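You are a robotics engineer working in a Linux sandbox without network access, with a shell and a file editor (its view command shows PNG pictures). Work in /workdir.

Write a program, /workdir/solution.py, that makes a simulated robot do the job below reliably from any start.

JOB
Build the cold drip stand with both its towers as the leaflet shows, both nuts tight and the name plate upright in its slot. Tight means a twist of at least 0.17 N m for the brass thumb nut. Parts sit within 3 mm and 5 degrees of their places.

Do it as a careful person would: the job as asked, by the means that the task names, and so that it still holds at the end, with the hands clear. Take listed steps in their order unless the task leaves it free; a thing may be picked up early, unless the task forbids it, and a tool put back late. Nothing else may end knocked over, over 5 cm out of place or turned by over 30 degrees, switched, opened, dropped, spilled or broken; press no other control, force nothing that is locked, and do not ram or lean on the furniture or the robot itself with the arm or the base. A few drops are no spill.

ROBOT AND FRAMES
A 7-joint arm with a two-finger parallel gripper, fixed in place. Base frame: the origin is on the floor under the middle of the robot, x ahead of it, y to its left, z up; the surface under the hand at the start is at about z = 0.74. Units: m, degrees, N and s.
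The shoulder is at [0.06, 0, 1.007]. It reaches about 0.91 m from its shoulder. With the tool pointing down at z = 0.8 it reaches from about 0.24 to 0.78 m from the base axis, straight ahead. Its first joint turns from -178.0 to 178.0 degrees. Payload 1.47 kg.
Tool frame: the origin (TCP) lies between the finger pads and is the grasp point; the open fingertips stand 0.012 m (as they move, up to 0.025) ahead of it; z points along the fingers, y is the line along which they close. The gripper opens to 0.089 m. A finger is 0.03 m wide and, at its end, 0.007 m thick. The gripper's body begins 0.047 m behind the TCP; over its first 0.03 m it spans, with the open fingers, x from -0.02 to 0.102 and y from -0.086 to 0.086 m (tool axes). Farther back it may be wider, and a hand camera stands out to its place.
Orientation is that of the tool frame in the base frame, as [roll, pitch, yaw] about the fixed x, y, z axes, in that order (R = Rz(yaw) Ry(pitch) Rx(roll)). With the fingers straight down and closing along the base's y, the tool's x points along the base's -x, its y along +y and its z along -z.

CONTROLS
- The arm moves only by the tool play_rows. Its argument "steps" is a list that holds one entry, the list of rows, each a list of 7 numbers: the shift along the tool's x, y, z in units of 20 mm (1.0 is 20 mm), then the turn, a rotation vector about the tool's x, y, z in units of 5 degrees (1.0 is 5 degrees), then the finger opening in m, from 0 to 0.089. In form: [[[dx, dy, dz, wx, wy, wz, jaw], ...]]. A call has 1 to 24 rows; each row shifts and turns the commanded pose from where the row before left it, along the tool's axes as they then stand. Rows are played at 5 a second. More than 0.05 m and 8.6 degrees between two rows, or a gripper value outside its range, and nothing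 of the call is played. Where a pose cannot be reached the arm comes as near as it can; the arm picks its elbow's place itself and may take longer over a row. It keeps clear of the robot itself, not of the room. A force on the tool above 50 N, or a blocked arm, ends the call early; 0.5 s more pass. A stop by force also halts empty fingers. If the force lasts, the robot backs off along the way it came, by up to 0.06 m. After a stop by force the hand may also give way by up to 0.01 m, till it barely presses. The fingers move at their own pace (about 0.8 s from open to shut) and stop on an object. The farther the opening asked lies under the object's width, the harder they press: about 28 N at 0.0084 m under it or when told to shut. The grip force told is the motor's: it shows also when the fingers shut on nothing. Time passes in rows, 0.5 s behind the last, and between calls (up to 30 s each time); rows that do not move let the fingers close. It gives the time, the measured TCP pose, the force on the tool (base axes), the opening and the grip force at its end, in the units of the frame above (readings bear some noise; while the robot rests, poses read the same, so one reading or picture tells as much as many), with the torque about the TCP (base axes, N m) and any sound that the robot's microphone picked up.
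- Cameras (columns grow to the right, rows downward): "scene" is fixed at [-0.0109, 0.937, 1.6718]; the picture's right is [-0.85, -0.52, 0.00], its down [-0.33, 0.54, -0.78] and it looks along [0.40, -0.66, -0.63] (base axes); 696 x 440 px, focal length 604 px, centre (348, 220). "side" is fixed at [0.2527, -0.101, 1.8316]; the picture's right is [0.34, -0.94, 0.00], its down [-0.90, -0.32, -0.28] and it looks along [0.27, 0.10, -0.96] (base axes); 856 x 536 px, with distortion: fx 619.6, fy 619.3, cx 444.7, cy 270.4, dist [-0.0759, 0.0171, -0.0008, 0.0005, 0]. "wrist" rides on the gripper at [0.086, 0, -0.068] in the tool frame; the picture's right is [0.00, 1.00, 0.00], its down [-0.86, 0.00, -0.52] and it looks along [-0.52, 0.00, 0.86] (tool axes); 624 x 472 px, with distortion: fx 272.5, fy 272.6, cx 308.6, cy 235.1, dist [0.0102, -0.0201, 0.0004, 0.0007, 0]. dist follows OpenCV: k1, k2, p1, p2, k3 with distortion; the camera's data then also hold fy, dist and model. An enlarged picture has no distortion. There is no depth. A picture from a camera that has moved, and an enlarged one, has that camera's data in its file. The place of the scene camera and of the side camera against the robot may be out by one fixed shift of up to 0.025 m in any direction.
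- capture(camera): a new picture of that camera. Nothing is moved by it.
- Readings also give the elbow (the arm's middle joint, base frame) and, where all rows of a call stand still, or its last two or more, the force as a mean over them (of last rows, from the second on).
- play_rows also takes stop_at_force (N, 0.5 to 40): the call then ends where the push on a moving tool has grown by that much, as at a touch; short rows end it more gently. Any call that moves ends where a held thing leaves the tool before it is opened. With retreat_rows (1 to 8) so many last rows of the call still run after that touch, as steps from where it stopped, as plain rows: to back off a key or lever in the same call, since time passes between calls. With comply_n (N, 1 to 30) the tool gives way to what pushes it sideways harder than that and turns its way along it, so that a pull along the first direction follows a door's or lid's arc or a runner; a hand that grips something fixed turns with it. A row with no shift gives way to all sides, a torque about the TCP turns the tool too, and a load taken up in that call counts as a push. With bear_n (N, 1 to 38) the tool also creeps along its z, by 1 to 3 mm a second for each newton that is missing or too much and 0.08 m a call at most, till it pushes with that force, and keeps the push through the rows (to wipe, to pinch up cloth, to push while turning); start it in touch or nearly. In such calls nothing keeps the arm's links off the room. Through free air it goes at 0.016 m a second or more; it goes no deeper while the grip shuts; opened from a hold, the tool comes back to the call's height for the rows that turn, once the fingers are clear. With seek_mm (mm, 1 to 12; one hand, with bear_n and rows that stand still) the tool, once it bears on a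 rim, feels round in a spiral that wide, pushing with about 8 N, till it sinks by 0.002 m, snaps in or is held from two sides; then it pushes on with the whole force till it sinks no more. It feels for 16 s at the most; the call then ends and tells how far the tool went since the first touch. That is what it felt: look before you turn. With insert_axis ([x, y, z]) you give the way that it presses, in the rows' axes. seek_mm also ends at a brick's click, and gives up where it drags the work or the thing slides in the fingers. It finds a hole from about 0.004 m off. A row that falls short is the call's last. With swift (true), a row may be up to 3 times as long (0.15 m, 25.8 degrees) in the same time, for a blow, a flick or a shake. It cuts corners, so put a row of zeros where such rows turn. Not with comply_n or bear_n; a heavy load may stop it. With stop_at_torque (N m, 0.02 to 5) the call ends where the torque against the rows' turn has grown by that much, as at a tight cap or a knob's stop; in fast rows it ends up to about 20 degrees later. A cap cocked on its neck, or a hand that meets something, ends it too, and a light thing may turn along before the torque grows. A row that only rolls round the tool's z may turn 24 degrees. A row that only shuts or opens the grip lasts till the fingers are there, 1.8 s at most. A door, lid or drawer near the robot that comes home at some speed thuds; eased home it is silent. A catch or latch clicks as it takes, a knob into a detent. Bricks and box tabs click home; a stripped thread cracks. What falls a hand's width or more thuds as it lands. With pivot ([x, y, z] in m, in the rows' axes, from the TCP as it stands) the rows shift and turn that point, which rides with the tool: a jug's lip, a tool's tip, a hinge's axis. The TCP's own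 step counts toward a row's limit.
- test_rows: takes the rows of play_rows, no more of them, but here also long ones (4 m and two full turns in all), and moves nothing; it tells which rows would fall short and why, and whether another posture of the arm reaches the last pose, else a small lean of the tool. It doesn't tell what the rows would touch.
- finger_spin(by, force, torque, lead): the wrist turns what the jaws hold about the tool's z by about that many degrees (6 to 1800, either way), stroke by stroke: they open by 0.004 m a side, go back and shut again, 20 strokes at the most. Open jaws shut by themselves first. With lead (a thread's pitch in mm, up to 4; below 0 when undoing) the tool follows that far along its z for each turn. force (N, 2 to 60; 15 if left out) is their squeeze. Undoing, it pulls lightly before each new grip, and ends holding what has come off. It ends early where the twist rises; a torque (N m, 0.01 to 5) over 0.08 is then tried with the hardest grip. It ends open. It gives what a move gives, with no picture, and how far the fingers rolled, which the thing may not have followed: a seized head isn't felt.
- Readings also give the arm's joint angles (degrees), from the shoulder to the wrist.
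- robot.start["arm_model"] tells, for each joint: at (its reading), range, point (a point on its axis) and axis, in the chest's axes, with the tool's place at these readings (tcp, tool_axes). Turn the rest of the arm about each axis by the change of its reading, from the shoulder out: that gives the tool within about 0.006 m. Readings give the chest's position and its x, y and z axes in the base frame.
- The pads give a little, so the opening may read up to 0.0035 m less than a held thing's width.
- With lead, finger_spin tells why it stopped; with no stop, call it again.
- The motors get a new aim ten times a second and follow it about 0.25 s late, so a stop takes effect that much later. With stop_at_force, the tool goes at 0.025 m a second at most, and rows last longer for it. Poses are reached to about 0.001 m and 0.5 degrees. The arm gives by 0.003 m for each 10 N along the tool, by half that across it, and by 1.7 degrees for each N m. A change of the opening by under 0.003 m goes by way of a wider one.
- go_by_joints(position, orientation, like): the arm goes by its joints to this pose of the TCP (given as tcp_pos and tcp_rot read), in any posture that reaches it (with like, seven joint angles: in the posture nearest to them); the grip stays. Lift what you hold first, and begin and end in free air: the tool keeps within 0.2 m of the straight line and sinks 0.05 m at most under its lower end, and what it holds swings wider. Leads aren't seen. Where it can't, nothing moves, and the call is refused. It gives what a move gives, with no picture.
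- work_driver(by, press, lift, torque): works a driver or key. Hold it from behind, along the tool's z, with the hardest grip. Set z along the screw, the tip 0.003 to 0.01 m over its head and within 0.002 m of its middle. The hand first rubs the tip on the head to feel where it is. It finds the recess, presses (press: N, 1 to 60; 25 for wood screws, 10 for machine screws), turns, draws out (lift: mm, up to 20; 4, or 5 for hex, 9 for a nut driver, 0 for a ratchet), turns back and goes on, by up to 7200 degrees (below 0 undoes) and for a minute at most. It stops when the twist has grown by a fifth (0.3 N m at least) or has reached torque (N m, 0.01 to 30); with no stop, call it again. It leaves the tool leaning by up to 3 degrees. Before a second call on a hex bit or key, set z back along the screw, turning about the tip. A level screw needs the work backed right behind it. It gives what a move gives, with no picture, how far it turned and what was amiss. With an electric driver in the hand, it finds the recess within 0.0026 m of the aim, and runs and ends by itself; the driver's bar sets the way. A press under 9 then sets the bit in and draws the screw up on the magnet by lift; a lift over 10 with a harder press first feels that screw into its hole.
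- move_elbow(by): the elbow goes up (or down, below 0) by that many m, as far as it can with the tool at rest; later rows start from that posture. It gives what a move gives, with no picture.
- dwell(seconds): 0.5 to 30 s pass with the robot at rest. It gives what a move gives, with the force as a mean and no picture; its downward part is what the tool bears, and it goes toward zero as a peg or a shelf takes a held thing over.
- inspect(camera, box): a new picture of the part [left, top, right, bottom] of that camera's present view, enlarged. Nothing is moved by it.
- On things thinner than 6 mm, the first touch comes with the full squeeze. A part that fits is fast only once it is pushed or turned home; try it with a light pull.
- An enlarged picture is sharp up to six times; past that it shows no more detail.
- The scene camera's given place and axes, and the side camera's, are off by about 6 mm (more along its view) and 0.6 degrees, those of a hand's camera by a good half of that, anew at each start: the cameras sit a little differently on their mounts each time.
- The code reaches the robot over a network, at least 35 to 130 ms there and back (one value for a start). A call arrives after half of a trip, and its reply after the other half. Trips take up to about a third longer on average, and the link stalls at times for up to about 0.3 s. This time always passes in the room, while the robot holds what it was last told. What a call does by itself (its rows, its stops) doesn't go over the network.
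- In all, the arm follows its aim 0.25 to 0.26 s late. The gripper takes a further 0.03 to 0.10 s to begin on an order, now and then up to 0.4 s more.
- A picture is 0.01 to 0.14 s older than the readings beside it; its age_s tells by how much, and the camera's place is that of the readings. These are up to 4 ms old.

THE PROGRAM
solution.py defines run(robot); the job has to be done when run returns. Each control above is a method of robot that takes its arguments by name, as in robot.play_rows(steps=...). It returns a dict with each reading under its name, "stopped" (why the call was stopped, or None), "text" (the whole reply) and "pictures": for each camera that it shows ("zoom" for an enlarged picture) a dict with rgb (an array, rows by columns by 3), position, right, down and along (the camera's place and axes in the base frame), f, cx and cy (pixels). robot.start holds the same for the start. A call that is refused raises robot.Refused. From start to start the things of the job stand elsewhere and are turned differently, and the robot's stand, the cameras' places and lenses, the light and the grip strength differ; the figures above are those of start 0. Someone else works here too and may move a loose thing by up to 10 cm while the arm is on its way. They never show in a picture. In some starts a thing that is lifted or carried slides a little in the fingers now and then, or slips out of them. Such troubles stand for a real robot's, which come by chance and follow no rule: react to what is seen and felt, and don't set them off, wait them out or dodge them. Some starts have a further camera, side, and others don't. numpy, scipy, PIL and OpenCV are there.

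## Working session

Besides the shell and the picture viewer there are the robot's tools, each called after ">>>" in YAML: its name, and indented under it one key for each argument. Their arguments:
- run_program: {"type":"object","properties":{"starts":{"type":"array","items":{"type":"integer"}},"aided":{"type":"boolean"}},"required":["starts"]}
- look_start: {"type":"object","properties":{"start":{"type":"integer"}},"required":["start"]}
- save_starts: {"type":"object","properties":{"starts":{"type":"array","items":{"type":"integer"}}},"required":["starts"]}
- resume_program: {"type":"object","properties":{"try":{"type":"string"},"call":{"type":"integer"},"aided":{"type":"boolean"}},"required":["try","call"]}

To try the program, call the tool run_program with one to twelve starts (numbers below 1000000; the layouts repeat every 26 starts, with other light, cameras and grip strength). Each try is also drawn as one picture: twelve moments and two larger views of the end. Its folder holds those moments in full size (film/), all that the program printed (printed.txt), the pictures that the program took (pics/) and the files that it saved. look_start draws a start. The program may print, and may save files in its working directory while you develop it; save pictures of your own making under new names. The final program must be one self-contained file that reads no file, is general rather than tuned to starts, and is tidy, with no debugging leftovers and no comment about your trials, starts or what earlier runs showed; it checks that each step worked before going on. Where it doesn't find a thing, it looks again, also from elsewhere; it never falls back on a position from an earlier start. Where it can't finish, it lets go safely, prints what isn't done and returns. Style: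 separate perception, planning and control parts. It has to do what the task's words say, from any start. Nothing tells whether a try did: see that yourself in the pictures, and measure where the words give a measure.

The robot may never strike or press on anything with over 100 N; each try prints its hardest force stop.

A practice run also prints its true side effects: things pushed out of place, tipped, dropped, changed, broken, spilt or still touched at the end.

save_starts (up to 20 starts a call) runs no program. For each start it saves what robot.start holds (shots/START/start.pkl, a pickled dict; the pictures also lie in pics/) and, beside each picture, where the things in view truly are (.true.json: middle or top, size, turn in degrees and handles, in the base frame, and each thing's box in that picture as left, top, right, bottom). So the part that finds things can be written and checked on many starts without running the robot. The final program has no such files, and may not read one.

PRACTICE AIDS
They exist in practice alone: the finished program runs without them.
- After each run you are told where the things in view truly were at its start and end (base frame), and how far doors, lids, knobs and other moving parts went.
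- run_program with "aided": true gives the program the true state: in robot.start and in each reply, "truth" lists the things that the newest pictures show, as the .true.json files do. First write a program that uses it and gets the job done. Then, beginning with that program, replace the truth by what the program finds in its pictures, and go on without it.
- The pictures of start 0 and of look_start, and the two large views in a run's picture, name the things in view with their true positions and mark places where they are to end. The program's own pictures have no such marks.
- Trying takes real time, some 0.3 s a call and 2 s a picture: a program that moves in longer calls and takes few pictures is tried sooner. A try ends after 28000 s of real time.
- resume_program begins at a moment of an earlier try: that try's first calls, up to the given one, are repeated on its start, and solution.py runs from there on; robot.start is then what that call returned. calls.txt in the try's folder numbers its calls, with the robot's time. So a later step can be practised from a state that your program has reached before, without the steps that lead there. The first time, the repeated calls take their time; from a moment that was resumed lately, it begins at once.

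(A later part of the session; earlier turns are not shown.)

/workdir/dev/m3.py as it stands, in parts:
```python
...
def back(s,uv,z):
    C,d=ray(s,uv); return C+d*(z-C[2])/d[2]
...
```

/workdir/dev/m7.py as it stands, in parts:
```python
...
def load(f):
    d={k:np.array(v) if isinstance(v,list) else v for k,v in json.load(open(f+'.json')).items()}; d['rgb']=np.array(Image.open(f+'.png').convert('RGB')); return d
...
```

View /workdir/pics/a.png

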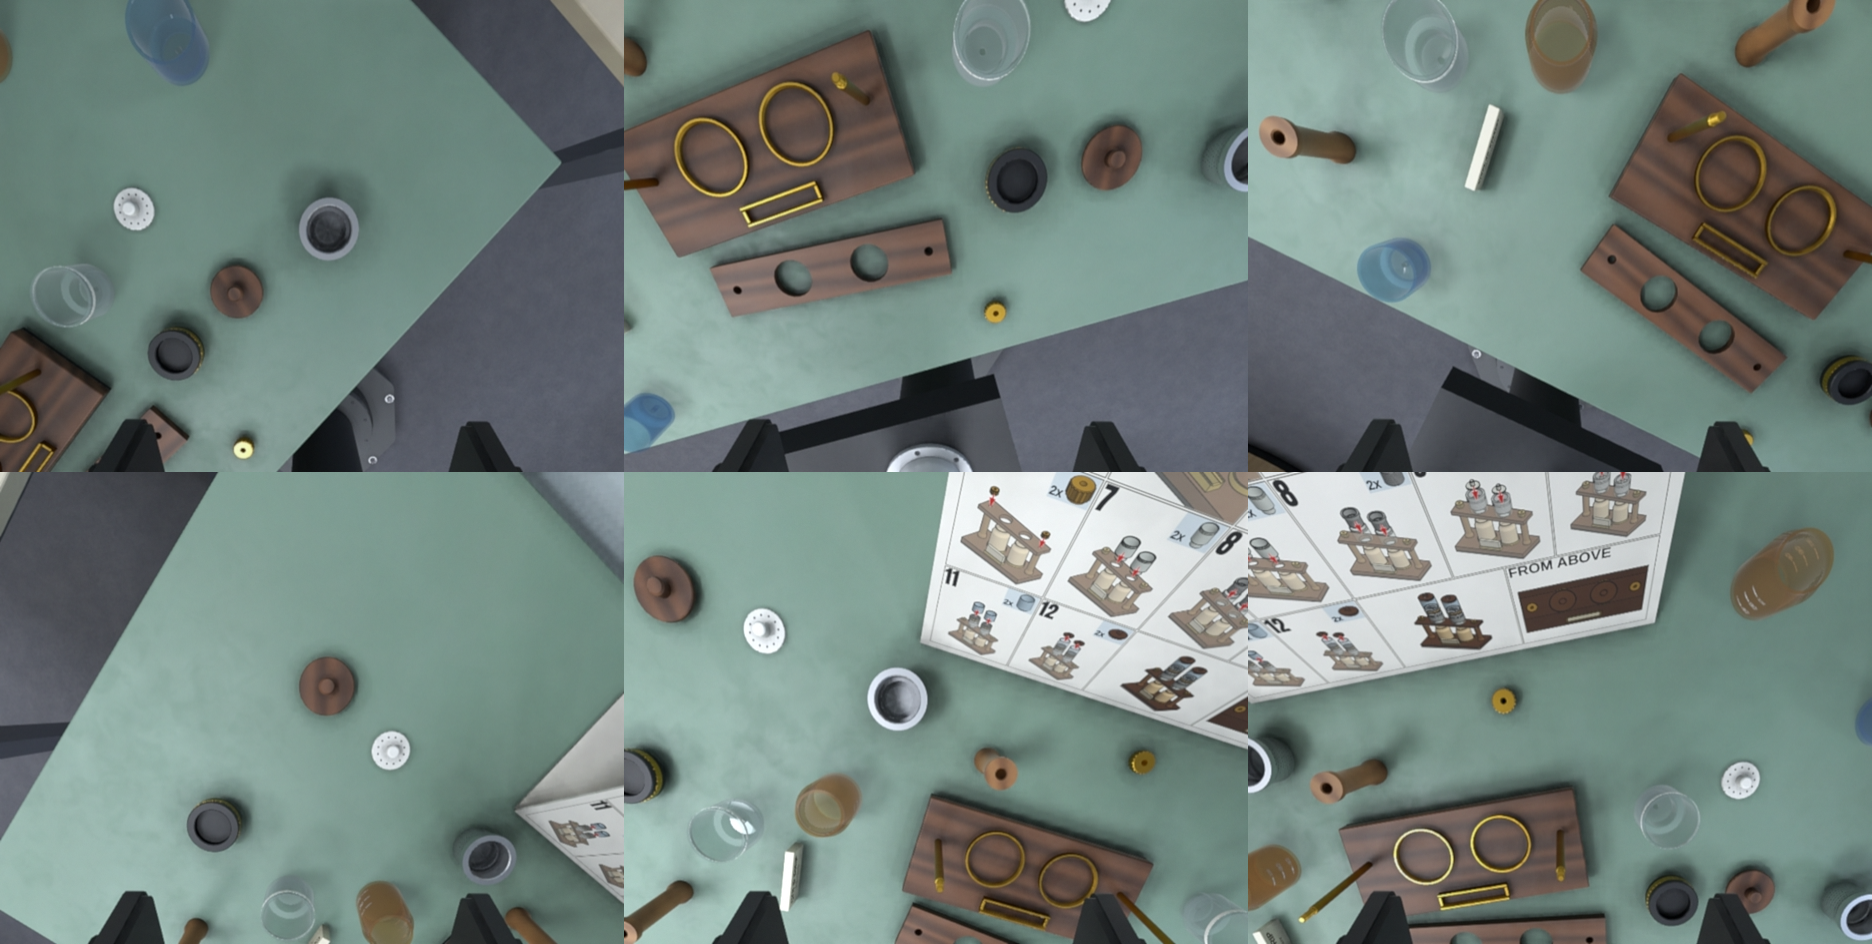

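View /workdir/runs/003_start0/pics/001_zoom.png

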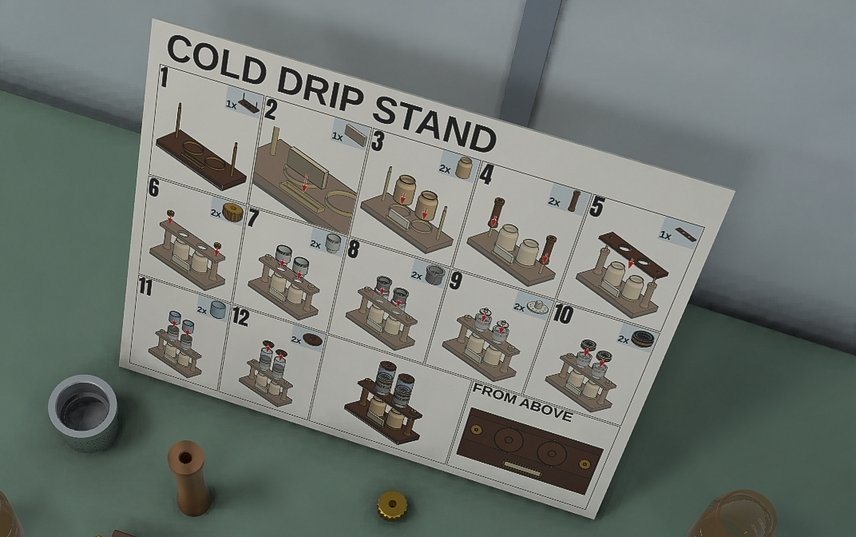

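```bash
cd /workdir && cat dev/m4.py; python3 dev/m3.py | tail -6; python3 dev/m2.py 100 2>&1 | head -3; cat > dev/m8.py <<'E'
import json,numpy as np
far=[]
for st in range(26):
    T=json.load(open(f'shots/{st}/pics/000_side.true.json'))['things']
    for t in T:
        r=np.hypot(t['centre'][0]-.06,t['centre'][1]); 
        if r>.80: far.append((round(r,3),st,t['name'].split()[-1]))
print(sorted(far,reverse=True))
n=[sum(np.hypot(t['centre'][0]-.06,t['centre'][1])>.70 for t in json.load(open(f'shots/{st}/pics/000_side.true.json'))['things']) for st in range(26)]
print(n)
E
python3 dev/m8.py
```

```text
import sys; sys.path.insert(0,'dev')
from m3 import *
def ortho(s,o,ex,ey,w,h,res):
    X,Y=np.meshgrid(np.arange(-w/2,w/2,res),np.arange(-h/2,h/2,res))
    return np.clip(samp(s,np.array(o)+X[...,None]*np.array(ex)+Y[...,None]*np.array(ey)),0,255).astype('u1').copy()
def grid(im,res,step=.01):
    h,w=im.shape[:2]
    for k in range(-30,31):
        x=int(round(w/2+k*step/res)); y=int(round(h/2+k*step/res))
        if 0<=x<w: im[:8 if k%5 else 20,x]=(255,0,0); im[h//2-2:h//2+3,x]=(255,0,0)
        if 0<=y<h: im[y,:8 if k%5 else 20]=(255,0,0); im[y,w//2-2:w//2+3]=(255,0,0)
    return im
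if __name__=='__main__':
  yw=np.radians(-.27); ex=np.array([np.cos(yw),np.sin(yw),0]); ey=np.array([-np.sin(yw),np.cos(yw),0]); o=np.array([.5169,.02094,0])
  # vertical plane through the rods
  ims=[]
  for i in (34,10,12,2,18,8):
    for sg in (1,-1):
        ims.append(grid(ortho(S[i],o+ey*.107*sg+[0,0,.83],ey,[0,0,-1],.036,.17,.00025),.00025))
  A=np.hstack(ims)
  B=grid(ortho(S[34],[.40,0.02,.75],[0,1,0],[1,0,0],.3456,.1,.0002),.0002)
  cv2.imwrite('pics/a.png',np.vstack([A[:,:1728],B[:,:1728]])[...,::-1])
nut [ 284.26 -149.78  754.  ] camz 1006 [(np.float64(1.4), 11), (np.float64(3.35), 75), (np.float64(10.9), 26), (np.float64(11.65), 30), (np.float64(14.55), 4), (np.float64(22.25), 11), (np.float64(22.65), 8), (np.float64(23.1), 7), (np.float64(23.6), 7), (np.float64(24.3), 7), (np.float64(25.2), 7), (np.float64(26.25), 7), (np.float64(26.9), 11), (np.float64(27.25), 7), (np.float64(27.55), 10), (np.float64(28.15), 4), (np.float64(28.4), 4), (np.float64(28.85), 5), (np.float64(29.15), 10), (np.float64(29.45), 2), (np.float64(29.75), 4), (np.float64(30.15), 7), (np.float64(31.1), 6), (np.float64(31.35), 4)]
nut [ 283.82 -149.82  755.82]
nut foot [ 287.94 -155.77  740.  ]
0.768 73.21098488306357 9.967485152959707 [0.43 0.28 0.77]
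0.77 72.61489927099849 9.886329647434927 [0.42 0.28 0.77]
0.772 72.0188136589335 9.805174141910145 [0.42 0.28 0.77]
[ 86.14   0.01 -68.55  -0.37   0.88   0.87]
[0.19 0.2  0.16]
[[ 0.31 -0.04 -0.15  0.16 -0.27  0.19  0.09  0.17 -0.18 -0.08  0.1   0.23 -0.25 -0.12 -0.  ]
[(np.float64(0.87), 17, 'tank'), (np.float64(0.867), 22, 'valve'), (np.float64(0.866), 3, 'glass'), (np.float64(0.862), 18, 'glass'), (np.float64(0.861), 15, 'glass'), (np.float64(0.852), 2, 'glass'), (np.float64(0.846), 13, 'tank'), (np.float64(0.844), 9, 'tank'), (np.float64(0.831), 8, 'lid'), (np.float64(0.828), 17, 'carafe'), (np.float64(0.826), 20, 'lid'), (np.float64(0.826), 2, 'column'), (np.float64(0.819), 17, 'glass'), (np.float64(0.819), 13, 'lid'), (np.float64(0.815), 7, 'tank'), (np.float64(0.81), 21, 'disc'), (np.float64(0.805), 18, 'lid'), (np.float64(0.805), 7, 'basket'), (np.float64(0.805), 1, 'tank'), (np.float64(0.802), 19, 'carafe')]
[np.int64(3), np.int64(2), np.int64(4), np.int64(2), np.int64(2), np.int64(5), np.int64(1), np.int64(4), np.int64(5), np.int64(4), np.int64(0), np.int64(2), np.int64(1), np.int64(4), np.int64(1), np.int64(3), np.int64(1), np.int64(4), np.int64(5), np.int64(4), np.int64(4), np.int64(1), np.int64(3), np.int64(2), np.int64(3), np.int64(2)]Traceback (most recent call last):
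  File "/workdir/dev/m3.py", line 33, in <module>
    cv2.imwrite('pics/a.png',np.hstack([cv2.resize(S[i]['rgb'],None,fx=1.5,fy=1.5,interpolation=cv2.INTER_CUBIC) for i in (34,8)])[...,::-1])
                             ~~~~~~~~~^^^^^^^^^^^^^^^^^^^^^^^^^^^^^^^^^^^^^^^^^^^^^^^^^^^^^^^^^^^^^^^^^^^^^^^^^^^^^^^^^^^^^^^^^^^^
    return _nx.concatenate(arrs, 1, dtype=dtype, casting=casting)
           ~~~~~~~~~~~~~~~^^^^^^^^^^^^^^^^^^^^^^^^^^^^^^^^^^^^^^^
ValueError: all the input array dimensions except for the concatenation axis must match exactly, but along dimension 0, the array at index 0 has size 706 and the array at index 1 has size 708
```

```bash
cd /workdir && cat > dev/m9.py <<'E'
import pickle,numpy as np
from scipy.spatial.transform import Rotation as Rot
from scipy.optimize import least_squares
np.set_printoptions(suppress=True,precision=3,linewidth=170)
for f in ['runs/006_start0/shots.pkl']+[f'runs/008_start{i}/shots.pkl' for i in range(6)]:
    S=pickle.load(open(f,'rb')); S=S['shots'] if isinstance(S,dict) else S
    S=[s for s in S if s['tag'] in('base','start','high','full','zoom')]
    R=Rot.from_euler('xyz',[s['tcp_rot'] for s in S],degrees=True)
    C=Rot.from_matrix([np.stack([s['right'],s['down'],s['along']],1) for s in S])
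    M0=(R.inv()*C).mean()
    def res(p): return np.degrees(((Rot.from_rotvec(p[:3])*R*M0*Rot.from_rotvec(p[3:])).inv()*C).as_rotvec()).ravel()
    r=least_squares(res,np.zeros(6)); print(np.degrees(r.x),r.fun.std(),res(np.zeros(6)).std()); print(M0.as_matrix().T.round(4).tolist())
    Rs=R.as_matrix()
    A=np.vstack([np.hstack([R,np.eye(3)]) for R in Rs]); b=np.hstack([s['position']-s['tcp_pos'] for s in S])*1000
    print('   ',np.linalg.lstsq(A,b,rcond=None)[0])
E
python3 dev/m9.py; python3 - <<'E'
import pickle,numpy as np,cv2
S=pickle.load(open('/workdir/runs/006_start0/shots.pkl','rb'))
cv2.imwrite('/workdir/pics/a.png',np.vstack([np.hstack([S[i]['rgb'] for i in r]) for r in ((22,24,25),(27,33,34))])[...,::-1])
E
```

```text
[ 0.014 -0.036  0.105  0.003 -0.041  0.094] 0.030379071938011662 0.039386508667903185
[[0.0015, 1.0, 0.0006], [-0.8558, 0.0016, -0.5173], [-0.5173, 0.0003, 0.8558]]
    [ 86.12   -0.02  -68.573  -0.377   0.928   0.87 ]
[ 0.007 -0.022 -0.152 -0.019  0.051 -0.143] 0.03960575781132456 0.040612810979577474
[[0.0023, 1.0, 0.0005], [-0.8564, 0.0023, -0.5164], [-0.5164, 0.0008, 0.8564]]
    [ 85.994   0.057 -68.41   -0.304   0.988   1.021]
[ 0.008  0.071 -1.713  0.06   0.504 -1.636] 0.07001596861659112 0.0821052893774264
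[[-0.0012, 1.0, -0.0], [-0.8567, -0.001, -0.5159], [-0.5159, -0.0006, 0.8567]]
    [ 88.18    0.045 -76.629   0.299  -0.909  -6.279]
[ 0.057  0.12  -0.068  0.036  0.127 -0.036] 0.04288246375837796 0.055103949741181636
[[0.0013, 1.0, 0.0004], [-0.8553, 0.0013, -0.5182], [-0.5182, 0.0003, 0.8553]]
    [ 85.853  -0.265 -67.58    0.901  -1.094   2.816]
[-0.057  0.022 -0.29   0.046  0.048 -0.287] 0.05276856671570038 0.057020134022809775
[[-0.0014, 1.0, 0.0009], [-0.8564, -0.0007, -0.5164], [-0.5164, -0.0015, 0.8564]]
    [ 86.758   0.135 -69.86   -0.964  -0.23    0.484]
[-0.086  0.014 -0.724  0.063  0.152 -0.709] 0.032177922777405055 0.04048600677856252
[[0.0004, 1.0, -0.0], [-0.8558, 0.0004, -0.5173], [-0.5173, 0.0003, 0.8558]]
    [ 85.929   0.072 -68.677   0.628  -0.832   2.013]
[ 0.018  0.069 -0.042  0.04   0.059 -0.028] 0.11433293402331782 0.11575936537247934
[[0.0004, 1.0, 0.0008], [-0.8555, 0.0007, -0.5179], [-0.5179, -0.0005, 0.8555]]
    [ 87.223   0.36  -69.059   0.509  -0.657   1.472]
```

View /workdir/pics/a.png

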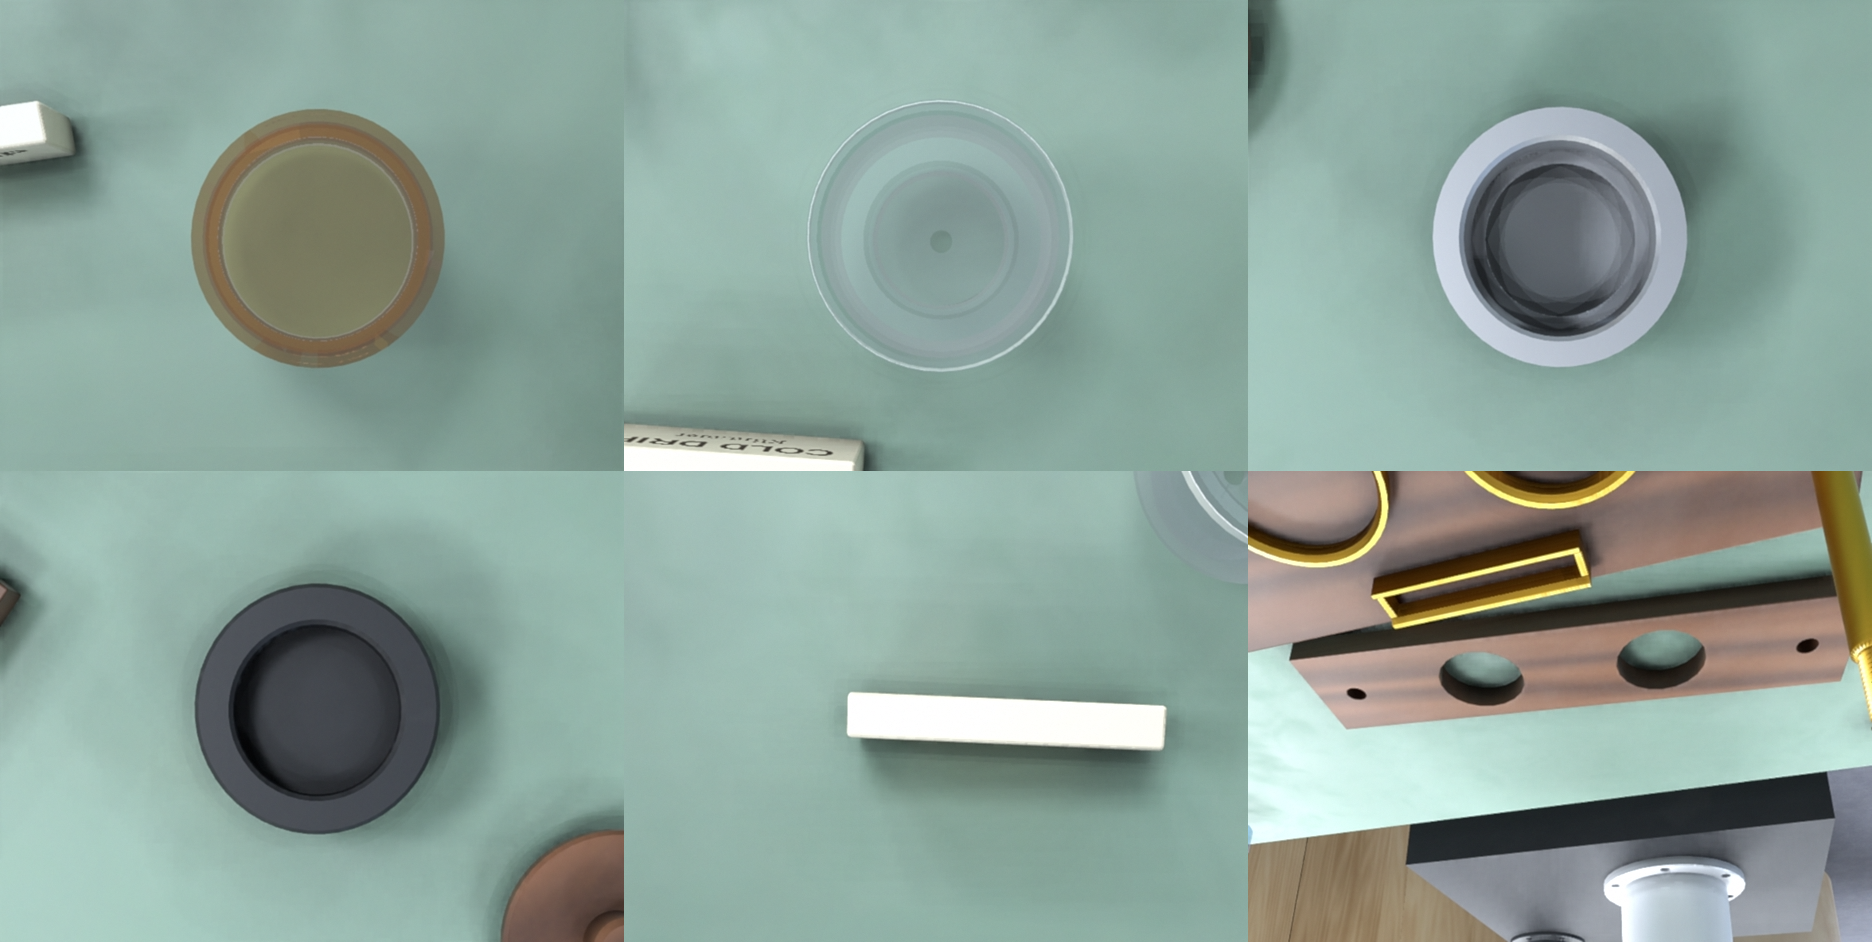

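>>> save_starts:
  starts: [43]

```text
shots/43: start.pkl, pics/000_scene.true.json, pics/000_wrist.true.json, pics/000_side.true.json
```

```bash
cd /workdir && python3 - <<'E'
import json,numpy as np,sys
for st in (17,43):
    T=json.load(open(f'shots/{st}/pics/000_side.true.json'))['things']; print([t['centre'][:2] for t in T][:6])
sys.path.insert(0,'dev')
from m3 import *
off=np.array([-.37,.88,.87])/1000
a=back(S[34],(108,222),.752+off[2])-off; b=back(S[34],(559,174),.752+off[2])-off
print('shelf',(a+b)/2*1000,np.linalg.norm(a-b),np.degrees(np.arctan2(*(a-b)[1::-1])))
Q=np.array([back(S[33],u,.772)-off for u in ((223.5,221),(542,235),(540.5,279),(222,265))]); d=Q[1]+Q[2]-Q[0]-Q[3]; print('plate',Q.mean(0)*1000,np.degrees(np.arctan2(d[1],d[0])))
D=pickle.load(open('runs/008_start0/shots.pkl','rb'))['shots']; D=[s for s in D if s['tag']=='zoom']
print('nut2',(back(D[6],(256,228),.757)-off)*1000,(back(D[5],(520,289),.757)-off)*1000,'nut1',(back(D[1],(372,313),.757)-off)*1000)
E
```

```text
[[0.791, -0.388], [0.58, -0.154], [0.386, -0.141], [0.481, -0.178], [0.599, -0.304], [0.666, -0.035]]
[[0.791, -0.388], [0.58, -0.154], [0.386, -0.141], [0.481, -0.178], [0.599, -0.304], [0.666, -0.035]]
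shelf [385.73   7.   752.  ] 0.21543102916473122 83.15972552531706
plate [425.19 275.   771.13] 5.814314409002459
nut2 [661.86 -56.29 756.13] [661.48 -53.55 756.13] nut1 [ 284.27 -150.94  756.13]
```

```bash
cd /workdir
cat > dev/x1.py <<'E'
import time, pickle, numpy as np
from scipy.spatial.transform import Rotation as Rot
np.set_printoptions(suppress=True,precision=2,linewidth=200)
def pose_of(r): return np.array(r['tcp_pos'],float), Rot.from_euler('xyz',r['tcp_rot'],degrees=True).as_matrix()
def down(yaw,tilt=0.): return (Rot.from_euler('z',yaw,degrees=True)*Rot.from_euler('y',-tilt,degrees=True)*Rot.from_euler('x',180,degrees=True)).as_matrix()
def wrap(a): return (a+180)%360-180
def tip(w): return np.sqrt(.055**2-(w/2-.009)**2)-.030
class Arm:
    def __init__(s,robot):
        s.robot=robot; s.last=robot.start; s.jaw=0.089; s.p,s.R=pose_of(s.last); s.shots=[]
    def play(s,poses,tag='',**k):
        for i in range(0,len(poses),24):
            rows=[]
            for p,R in poses[i:i+24]:
                rows.append([float(v) for v in np.r_[s.R.T@(p-s.p)/.02,Rot.from_matrix(s.R.T@R).as_rotvec(degrees=True)/5,s.jaw]]); s.p,s.R=p,R
            r=s.last=s.robot.play_rows(steps=[rows],**k); q,Q=pose_of(r)
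            if r['stopped']: break
        print('  %-7s'%tag,q*1000,'err',(q-s.p)*1000,Rot.from_matrix(Q@s.R.T).as_rotvec(degrees=True),'F',r['ft_force'],'M',r['moment'],'w',r['gripper_width'],r['grip_force'],'t',r['t'],r['stopped'] or '',r.get('sound',''))
        if r['stopped'] or 'bear_n' in k: s.p=q; 
        return r
    def line(s,p,R=None,step=.04,p0=None,R0=None):
        if p0 is None: p0,R0=s.p,s.R
        R=R0 if R is None else R; p=np.array(p,float); w=Rot.from_matrix(R0.T@R).as_rotvec()
        n=int(max(1,np.ceil(np.linalg.norm(p-p0)/step),np.ceil(np.degrees(np.linalg.norm(w))/8)))
        return [(p0+(p-p0)*i/n,R0@Rot.from_rotvec(w*i/n).as_matrix()) for i in range(1,n+1)]
    def travel(s,p,yaw,z,tag='travel'):
        p=np.array(p,float); out=s.line([s.p[0],s.p[1],z])
        pol=lambda q:(np.hypot(q[0]-.06,q[1]),np.degrees(np.arctan2(q[1],q[0]-.06)))
        (r0,a0),(r1,a1)=pol(s.p),pol(p); y0=np.degrees(np.arctan2(s.R[1,0],s.R[0,0]))
        j0,j1=wrap(y0-a0),wrap(yaw-a1); dy=a1+j1-a0-j0
        n=int(max(1,np.ceil(np.hypot(r1-r0,max(r0,r1)*np.radians(a1-a0))/.04),np.ceil(abs(dy)/8)))
        for i in range(1,n+1):
            t=i/n; r=r0+(r1-r0)*t; a=np.radians(a0+(a1-a0)*t); out.append((np.array([.06+r*np.cos(a),r*np.sin(a),z]),down(y0+dy*t)))
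        out+=s.line(p,None,.03,*out[-1])
        return s.play(out,tag)
    def grip(s,w):
        s.jaw=w; return s.play([(s.p,s.R)],'grip')
    def shot(s,tag,box=None):
        r=s.robot.inspect(camera='wrist',box=box) if box else s.robot.capture(camera='wrist')
        p=list(r['pictures'].values())[0]
        s.shots.append(dict(p,tag=tag,tcp_pos=s.last['tcp_pos'],tcp_rot=s.last['tcp_rot'],width=s.last['gripper_width'],truth=r.get('truth')))
        pickle.dump(s.shots,open('shots.pkl','wb')); return r
O=np.array([.5171,.0197]); YAW=-.27
def st(x,y): a=np.radians(YAW); return O+[x*np.cos(a)-y*np.sin(a),x*np.sin(a)+y*np.cos(a)]
# name, xy, yaw, height, width, bite, target xy, yaw there, top of what is there, lowest foot
JOBS=[('plate',(.4252,.275),5.8,.031,.0095,.016,st(-.055,0),90,.774,.760),
('carafe',(.526,.249),-60,.075,.056,.040,st(0,.043),-90,.772,.760),
('carafe',(.720,-.318),-110,.075,.056,.040,st(0,-.043),90,.772,.760),
('column',(.36,.401),60,.096,.028,.025,st(0,.108),-90,.887,.760),
('column',(.614,.102),90,.096,.028,.025,st(0,-.108),90,.887,.760),
('shelf',(.3857,.007),83.2,.012,.057,.0095,st(0,0),90,.887,.855),
('nut',(.2843,-.1509),-90,.016,.024,.012,st(0,-.108),-90,.887,.870),
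('nut',(.6617,-.055),-90,.016,.024,.012,st(0,.108),90,.887,.870),
]
BOX=[140,130,480,387]
def pick(a,name,xy,yaw,H,w,bite,z):
    top=.74+H; xy=np.array(xy,float); a.jaw=min(.089,w+.016)
    a.travel([*xy,top+.040],yaw,z); r=a.shot(name+' hover',BOX)
    for t in r.get('truth',[]) if not isinstance(r.get('truth'),dict) else r['truth']['things']:
        if np.hypot(*(np.array(t['centre'][:2])-xy))<.02: print('  truth',t['name'],t['centre'],t['size'],t['yaw'])
    a.play(a.line([*xy,top-bite+tip(w)],step=.01),'down',stop_at_force=8)
    a.grip(max(0,w-.012)); a.shot(name+' gripped',BOX)
def run(robot):
    a=Arm(robot)
    for name,xy,yaw,H,w,bite,to,yaw2,above,low in JOBS:
        print(name); hang=H-bite+tip(w)
        pick(a,name,xy,yaw,H,w,bite,.96)
        a.travel([*to,above+hang+.008],yaw2+YAW,max(.91+hang,.96)); a.shot(name+' held',BOX)
        r=a.play(a.line([*to,low+hang],step=.005),'place',stop_at_force=5); print('  foot z',r['tcp_pos'][2]-hang); print('  ',r['text'][:0])
        a.shot(name+' down',BOX)
        if name=='nut':
            r=a.last=robot.finger_spin(by=1800,force=15,torque=.22,lead=1.0); print(r['text']); a.p,_=pose_of(r); a.R=pose_of(r)[1]
        a.grip(w+.012)
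        a.play(a.line(a.p+[0,0,bite+.04-tip(w)+.002],step=.015),'up'); a.shot(name+' placed',BOX)
    a.travel([.40,.02,1.05],0,1.05); a.shot('end')
    print('\n'*1000)
E
cp dev/x1.py solution.py
```

```text
(no output)
```

>>> run_program:
  starts: [0]
  aided: true

```text
start 0: the program ran to its end; ended at 200 s after 109 calls; force stops 0; side effects: none; picture: runs/010_start0/film.png
truly, at the start (base frame, m): amber carafe middle [0.526, 0.249, 0.777], turned 93.0 degrees; wooden column middle [0.36, 0.401, 0.788], turned -54.0 degrees; clear brew glass middle [0.472, 0.342, 0.774], turned -94.0 degrees; steel filter basket middle [0.646, 0.209, 0.762], turned 23.0 degrees; white spreader disc middle [0.67, 0.357, 0.748], turned 82.0 degrees; black drip valve middle [0.49, 0.459, 0.754], turned -98.0 degrees; blue water tank middle [0.286, 0.305, 0.769], turned -129.0 degrees; wooden tank lid middle [0.677, 0.452, 0.752], turned 40.0 degrees; amber carafe middle [0.72, -0.318, 0.777], turned -60.0 degrees; wooden column middle [0.614, 0.102, 0.788], turned 71.0 degrees; clear brew glass middle [0.522, -0.197, 0.774], turned -138.0 degrees; steel filter basket middle [0.37, -0.404, 0.762], turned -166.0 degrees; white spreader disc middle [0.536, -0.292, 0.748], turned -97.0 degrees; black drip valve middle [0.413, -0.2, 0.754], turned -94.0 degrees; blue water tank middle [0.576, -0.436, 0.769], turned -118.0 degrees; wooden tank lid middle [0.403, -0.294, 0.752], turned -18.0 degrees
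truly, at the end (base frame, m): amber carafe middle [0.517, 0.062, 0.801], turned 63.0 degrees; wooden column middle [0.36, 0.401, 0.788], turned -54.0 degrees; clear brew glass middle [0.472, 0.342, 0.774], turned -94.0 degrees; steel filter basket middle [0.646, 0.209, 0.762], turned 23.0 degrees; white spreader disc middle [0.67, 0.357, 0.748], turned 82.0 degrees; black drip valve middle [0.49, 0.459, 0.754], turned -98.0 degrees; blue water tank middle [0.286, 0.305, 0.769], turned -129.0 degrees; wooden tank lid middle [0.677, 0.452, 0.752], turned 40.0 degrees; amber carafe middle [0.72, -0.319, 0.777], turned -60.0 degrees; wooden column middle [0.614, 0.102, 0.788], turned 71.0 degrees; clear brew glass middle [0.522, -0.197, 0.774], turned -138.0 degrees; steel filter basket middle [0.37, -0.404, 0.762], turned -166.0 degrees; white spreader disc middle [0.536, -0.292, 0.748], turned -97.0 degrees; black drip valve middle [0.413, -0.2, 0.754], turned -94.0 degrees; blue water tank middle [0.576, -0.436, 0.769], turned -118.0 degrees; wooden tank lid middle [0.403, -0.294, 0.752], turned -18.0 degrees
rr [0.9  0.3  0.18] [ 0.2 -0.1  0.3] F [-0.5, 0.4, 0.2] M [-0.01, 0.01, 0.02] w 0.04 0.0 t 121.7  
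  grip    [662.7 -54.6 769.3] err [1.   0.4  0.38] [ 0.2 -0.1  0.3] F [0.7, 0.0, -0.9] M [0.02, 0.0, -0.03] w 0.0239 27.9 t 122.9  
  travel  [517.5 128.3 924.7] err [-0.11  0.6   0.78] [ 0.1  -0.1  -0.23] F [0.0, 0.0, -0.7] M [0.01, -0.03, -0.02] w 0.0239 27.9 t 130.2  
  place   [516.8 128.2 907.2] err [-0.81  0.5   8.28] [ 0.1  -0.1  -0.33] F [0.5, -0.3, 0.8] M [0.01, -0.01, -0.03] w 0.0234 27.6 t 132.2 stopped in row 6: the force on the tool changed by as much as was asked; the commanded pose now lies on the row's line, as far along as the tool got 
  foot z 0.8782818791290161
   
t: 192.9
tcp_pos: [0.517, 0.1286, 0.9037]
tcp_rot: [-179.6, 0.0, -140.5]
ft_force: [0.2, -0.4, 0.0]
mean force: [-0.07, -0.11, -0.19]
moment: [0.01, 0.01, 0.02]
gripper_width: 0.0358
grip_force: 0.1
joint angles: [17.7, 5.0, -1.9, 121.9, -0.2, 52.9, 156.5]
elbow: [0.137, 0.0208, 1.2938]
chest position: [-0.0, 0.0002, 1.0069]
chest axes: [[1.0, 0.0, 0.0], [0.0, 1.0, 0.0], [0.0, 0.0, 1.0]]
fingers rolled: 1130.0
strokes: 7
  grip    [517.  128.6 903.7] err [0. 0. 0.] [0. 0. 0.] F [0.5, -0.1, -0.5] M [-0.03, -0.01, 0.0] w 0.0358 0.2 t 193.7  
  up      [516.7 128.2 933.4] err [-0.3  -0.4   0.62] [0. 0. 0.] F [0.0, -0.2, -1.1] M [-0.03, -0.02, 0.0] w 0.0358 0.1 t 194.8  
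  travel  [ 400.7   19.6 1049.6] err [ 0.7 -0.4 -0.4] [0.2 0.  0.1] F [-0.8, 0.7, 0.1] M [-0.02, 0.03, 0.02] w 0.0358 0.0 t 199.9
```

```bash
cd /workdir && grep -v '^$' runs/010_start0/printed.txt | cut -c1-230 | head -90; python3 - <<'E'
import pickle,numpy as np,cv2
S=pickle.load(open('/workdir/runs/010_start0/shots.pkl','rb'))
print([(i,s['tag']) for i,s in enumerate(S)])
ims=[cv2.resize(s['rgb'],(390,295),interpolation=cv2.INTER_AREA) for s in S]
cv2.imwrite('/workdir/pics/a.png',np.vstack([np.hstack(ims[i*5:i*5+5]) for i in (0,1,3,5,6)])[...,::-1])
E
```

```text
plate
  travel  [425.4 277.1 812.2] err [0.2 2.1 1.2] [ 0.   0.  -0.2] F [-0.8, 0.5, 0.5] M [-0.02, 0.0, 0.02] w 0.0261 0.1 t 7.5  
  down    [425.3 275.5 779.9] err [0.1  0.5  0.06] [ 0.   0.  -0.2] F [-1.1, 0.4, -0.3] M [0.0, 0.02, 0.0] w 0.0261 0.0 t 9.4  
  grip    [425.2 275.5 779.9] err [0.   0.5  0.06] [-0.  -0.   0.1] F [-0.3, 1.1, -1.0] M [-0.03, 0.01, 0.0] w 0.0099 27.8 t 10.6  
  travel  [462.8  19.9 820.2] err [ 0.7  -0.06 -1.64] [ 0.1  -0.   -0.23] F [0.8, 0.4, -0.4] M [-0.04, -0.01, 0.02] w 0.0099 27.8 t 15.5  
  place   [462.5  20.5 803.8] err [0.4  0.54 3.96] [ 0.1   0.1  -0.13] F [-1.2, -0.8, 1.1] M [-0.03, 0.04, 0.02] w 0.0099 28.0 t 17.4 stopped in row 5: the force on the tool changed by as much as was asked; the commanded pose now 
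  foot z 0.7639644503993988
   
  grip    [463.8  20.  804. ] err [ 1.3 -0.5  0.2] [ 0.1   0.1  -0.13] F [-0.2, -0.9, -0.2] M [-0.02, -0.02, 0.03] w 0.0219 0.0 t 18.4  
  up      [463.2  20.  837.4] err [ 0.7  -0.5   0.44] [ 0.1  -0.   -0.13] F [-0.2, 0.7, 0.0] M [0.01, 0.0, -0.02] w 0.0219 0.0 t 19.6  
carafe
  travel  [525.2 248.1 854.5] err [-0.8 -0.9 -0.5] [-0.04 -0.14  0.  ] F [0.5, -0.2, 0.1] M [0.03, -0.03, 0.0] w 0.072 0.1 t 26.2  
  truth amber carafe [0.526, 0.249, 0.777] [0.056, 0.056, 0.075] 93.0
  down    [525.4 247.8 796.7] err [-0.6  -1.2   0.09] [-0.04 -0.14  0.  ] F [-0.2, 0.5, -0.2] M [0.01, 0.0, -0.01] w 0.072 0.1 t 29.2  
  grip    [525.7 247.8 797. ] err [-0.3  -1.2   0.39] [ 0.01 -0.22  0.  ] F [1.7, 0.4, 0.6] M [0.04, 0.01, 0.0] w 0.0558 27.9 t 30.4  
  travel  [517.6  61.5 838.8] err [ 0.3  -1.2   2.19] [0.1  0.1  0.07] F [-0.8, 0.3, -2.3] M [0.01, -0.01, 0.02] w 0.0558 27.9 t 34.1  
  place   [517.3  61.9 821.3] err [-0.   -0.8   4.69] [ 0.1   0.2  -0.03] F [-0.3, -0.2, -2.4] M [-0.01, 0.0, 0.0] w 0.0558 27.8 t 35.9 stopped in row 5: the force on the tool changed by as much as was asked; the commanded pose no
  foot z 0.7646860483977442
   
  grip    [517.5  61.9 821.5] err [0.2 0.  0.2] [ 0.1   0.2  -0.03] F [-0.6, -0.3, 0.4] M [-0.02, 0.01, 0.01] w 0.0674 0.0 t 37.0  
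  up      [517.2  62.9 881.5] err [-0.1   1.   -0.19] [ 0.1  -0.1  -0.03] F [0.2, -0.7, -0.6] M [-0.01, -0.01, -0.01] w 0.0674 0.1 t 38.6  
carafe
  travel  [ 707.1 -252.3  957.3] err [-12.9  65.7 102.3] [-0.03 -0.09  2.7 ] F [-0.8, 0.6, 0.0] M [-0.03, -0.02, 0.01] w 0.0725 0.1 t 42.2  
  truth amber carafe [0.72, -0.318, 0.777] [0.056, 0.056, 0.075] -60.0
  down    [ 707.5 -250.7  901. ] err [-12.5   67.3  104.39] [-0.  -0.   2.7] F [0.3, 0.0, -0.8] M [0.0, -0.01, -0.03] w 0.0725 0.1 t 45.2  
  grip    [ 707.5 -250.7  901. ] err [-12.5   67.3  104.39] [-0.  -0.   2.7] F [0.1, 0.6, 0.4] M [0.02, 0.03, 0.01] w 0.0433 0.1 t 46.4  
  travel  [ 706.9 -250.6  958.5] err [ 190.   -227.3   121.89] [ -0.29   0.04 164.07] F [0.5, -0.2, 0.3] M [0.02, 0.02, 0.05] w 0.0433 0.0 t 48.4  
  place   [ 707.2 -250.5  938.9] err [ 190.3  -227.2   122.29] [ -0.29   0.04 163.97] F [0.8, 1.4, -0.4] M [0.02, 0.03, -0.01] w 0.0436 0.1 t 50.3  
  foot z 0.8822860483977442
   
  grip    [ 707.1 -250.7  938.8] err [ 190.2  -227.4   122.19] [ -0.29   0.04 163.97] F [0.0, 0.4, 0.1] M [-0.04, -0.01, 0.01] w 0.0685 0.0 t 51.5  
  up      [ 706.6 -249.8  962.5] err [ 189.7 -226.5   85.5] [ -0.43   0.06 163.97] F [0.0, 0.7, 0.3] M [0.0, 0.04, 0.0] w 0.0685 0.2 t 52.7  
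column
  travel  [ 704.4 -249.1  971.6] err [ 344.4 -650.1   95.6] [   0.4    -0.17 -166.3 ] F [0.0, 0.5, 0.2] M [0.0, -0.01, 0.02] w 0.0436 0.0 t 54.1  
  truth wooden column [0.36, 0.401, 0.788] [0.028, 0.028, 0.096] -54.0
  down    [ 704.5 -248.7  930.4] err [ 344.5  -649.7    94.63] [   0.4    -0.17 -166.3 ] F [-0.3, -0.1, 0.7] M [0.01, 0.02, -0.02] w 0.0432 0.2 t 56.4  
  grip    [ 704.6 -248.7  930.8] err [ 344.6  -649.7    95.03] [   0.4    -0.17 -166.3 ] F [0.1, -0.5, -0.2] M [-0.02, 0.07, 0.0] w 0.0165 0.0 t 57.5  
  travel  [ 701.3 -247.6  963.4] err [ 183.69 -375.3   -27.37] [ -0.04  -0.3  -16.03] F [0.9, -0.1, -0.2] M [0.01, -0.02, 0.02] w 0.0165 0.1 t 59.6  
  place   [ 703.2 -248.4  825.9] err [ 185.59 -376.1   -29.87] [ -0.04  -0.3  -16.03] F [0.8, -0.6, -0.1] M [0.0, -0.01, 0.01] w 0.0165 0.1 t 66.3  
  foot z 0.7301277442494833
   
  grip    [ 703.2 -248.4  825.9] err [ 185.59 -376.1   -29.87] [ -0.04  -0.3  -16.03] F [-0.5, 0.9, -0.5] M [0.04, -0.03, 0.0] w 0.0397 0.1 t 67.6  
  up      [ 703.4 -248.7  867.7] err [ 185.79 -376.4   -30.3 ] [ -0.04  -0.3  -16.03] F [0.1, 0.4, -1.2] M [-0.01, 0.01, 0.01] w 0.039 0.1 t 68.8  
column
  travel  [ 714.3 -256.7  847.5] err [ 100.3 -358.7  -28.5] [   0.     0.  -155.6] F [0.4, 0.7, -0.4] M [-0.02, 0.01, -0.04] w 0.0438 0.1 t 72.5  
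  truth wooden column [0.614, 0.102, 0.788] [0.028, 0.028, 0.096] 71.0
  down    [ 714.3 -256.6  847.2] err [ 100.3  -358.6    11.43] [   0.     0.  -155.7] F [-0.1, -0.4, 0.4] M [-0.01, -0.02, -0.04] w 0.0438 0.1 t 73.4  
  grip    [ 714.3 -256.6  847.2] err [ 100.3  -358.6    11.43] [   0.     0.  -155.7] F [0.0, 1.0, -0.1] M [-0.01, 0.0, -0.02] w 0.0163 0.1 t 74.6  
  travel  [ 712.  -256.8  935.9] err [ 195.41 -168.5   -54.87] [   0.03   -0.14 -155.43] F [0.1, 0.6, -0.1] M [0.04, 0.02, -0.01] w 0.0163 0.1 t 76.7  
  place   [ 712.6 -257.   801.6] err [ 196.01 -168.7   -54.17] [   0.16   -0.11 -155.43] F [-0.4, 0.2, -0.9] M [-0.01, 0.03, 0.0] w 0.0163 0.1 t 84.2  
  foot z 0.7058277442494834
   
  grip    [ 712.7 -257.   801.8] err [ 196.11 -168.7   -53.97] [   0.19   -0.24 -155.43] F [-0.1, -0.3, -0.2] M [0.0, 0.02, 0.01] w 0.0398 0.2 t 85.4  
  up      [ 712.6 -257.1  842.6] err [ 196.01 -168.8   -55.4 ] [   0.19   -0.24 -155.43] F [0.0, 0.6, -0.2] M [0.03, 0.0, -0.02] w 0.0389 0.0 t 86.6  
shelf
  travel  [ 720.8 -259.   906.1] err [ 335.1 -266.   114.1] [   0.33   -0.36 -149.4 ] F [-0.4, -0.7, -0.6] M [0.03, 0.0, -0.02] w 0.0726 0.2 t 88.2  
  down    [ 721.4 -258.3  877.7] err [ 335.7  -265.3   113.77] [   0.33   -0.36 -149.4 ] F [-0.5, 0.1, -1.1] M [0.01, 0.03, -0.01] w 0.0726 0.0 t 90.0  
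  grip    [ 721.2 -258.3  877. ] err [ 335.5  -265.3   113.07] [   0.33   -0.36 -149.4 ] F [0.1, -0.1, -0.6] M [-0.01, -0.03, 0.03] w 0.0457 0.1 t 91.2  
  travel  [ 721.  -256.7  912.7] err [ 203.9  -276.4    -6.23] [   0.52   -0.46 -155.93] F [0.3, 0.2, 1.0] M [0.03, -0.01, -0.01] w 0.0457 0.1 t 92.9  
  place   [ 720.7 -259.2  872.9] err [ 203.6  -278.9    -6.03] [   0.52   -0.46 -155.93] F [0.2, 0.7, 0.9] M [-0.01, -0.01, -0.02] w 0.0457 0.1 t 95.4  
  foot z 0.8489728670836104
   
  grip    [ 720.6 -259.   872.6] err [ 203.5  -278.7    -6.33] [   0.49   -0.32 -155.93] F [-0.2, -0.2, 0.0] M [0.0, -0.01, -0.02] w 0.0683 0.1 t 96.7  
  up      [ 720.8 -259.9  903.2] err [ 203.7 -279.6   -5.8] [   0.52   -0.46 -155.93] F [0.5, 0.0, -0.9] M [0.01, 0.0, -0.01] w 0.0683 0.1 t 98.6  
nut
  travel  [ 712.6 -265.1  764.1] err [ 428.3 -114.2  -31.9] [-0.24 -0.44 16.  ] F [-5.6, 2.9, 17.7] M [0.22, 0.58, -0.04] w 0.0408 4.0 t 102.0  
  down    [ 712.2 -264.6  764.2] err [ 427.9  -113.7    -4.72] [-0.18 -0.13 16.  ] F [-1.4, 1.4, 4.0] M [0.08, 0.12, -0.01] w 0.0396 0.9 t 103.3 stopped in row 2: the force on the tool changed by as much as was asked; the commande
  grip    [ 711.5 -265.9  765.2] err [-0.7 -1.3  1. ] [-0.17 -0.23 16.  ] F [-0.4, -0.3, 4.6] M [0.04, 0.1, 0.06] w 0.0119 0.8 t 104.4  
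  travel  [ 471.7 -150.4  920.3] err [-44.89 -62.1   -3.62] [-0.34 -0.45 15.97] F [-0.2, 0.0, -0.3] M [0.0, -0.01, 0.0] w 0.0114 0.1 t 109.9  
  place   [ 472.4 -148.6  895. ] err [-44.19 -60.3   -3.92] [-0.34 -0.45 15.97] F [0.1, 0.4, -0.4] M [-0.01, 0.02, -0.02] w 0.0114 0.0 t 111.8  
  foot z 0.8660818791290161
   
t: 114.3
tcp_pos: [0.4724, -0.1486, 0.8951]
tcp_rot: [-179.6, -0.4, -74.3]
ft_force: [-0.2, -0.3, -0.2]
mean force: [-0.04, 0.14, -0.01]
moment: [0.03, 0.0, 0.02]
gripper_width: 0.0001
grip_force: 22.9
joint angles: [22.5, -1.4, -42.2, 130.9, -1.3, 49.6, 55.5]
elbow: [0.1032, -0.0171, 1.3032]
chest position: [-0.0, 0.0002, 1.0069]
chest axes: [[1.0, 0.0, 0.0], [0.0, 1.0, 0.0], [0.0, 0.0, 1.0]]
fingers rolled: 0.0
strokes: 0
stopped: the jaws are shut, and hold nothing
  grip    [ 472.4 -148.6  895.1] err [0. 0. 0.] [0. 0. 0.] F [0.6, 0.1, -0.7] M [0.02, 0.01, -0.01] w 0.0363 0.2 t 115.5  
  up      [ 472.7 -148.8  924. ] err [ 0.3  -0.2  -0.18] [ 0.03 -0.1   0.  ] F [-0.1, -0.4, -0.7] M [-0.03, 0.03, 0.03] w 0.0363 0.1 t 116.5  
nut
[(0, 'plate hover'), (1, 'plate gripped'), (2, 'plate held'), (3, 'plate down'), (4, 'plate placed'), (5, 'carafe hover'), (6, 'carafe gripped'), (7, 'carafe held'), (8, 'carafe down'), (9, 'carafe placed'), (10, 'carafe hover'), (11, 'carafe gripped'), (12, 'carafe held'), (13, 'carafe down'), (14, 'carafe placed'), (15, 'column hover'), (16, 'column gripped'), (17, 'column held'), (18, 'column down'), (19, 'column placed'), (20, 'column hover'), (21, 'column gripped'), (22, 'column held'), (23, 'column down'), (24, 'column placed'), (25, 'shelf hover'), (26, 'shelf gripped'), (27, 'shelf held'), (28, 'shelf down'), (29, 'shelf placed'), (30, 'nut hover'), (31, 'nut gripped'), (32, 'nut held'), (33, 'nut down'), (34, 'nut placed'),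 (35, 'nut hover'), (36, 'nut gripped'), (37, 'nut held'), (38, 'nut down'), (39, 'nut placed'), (40, 'end')]
```

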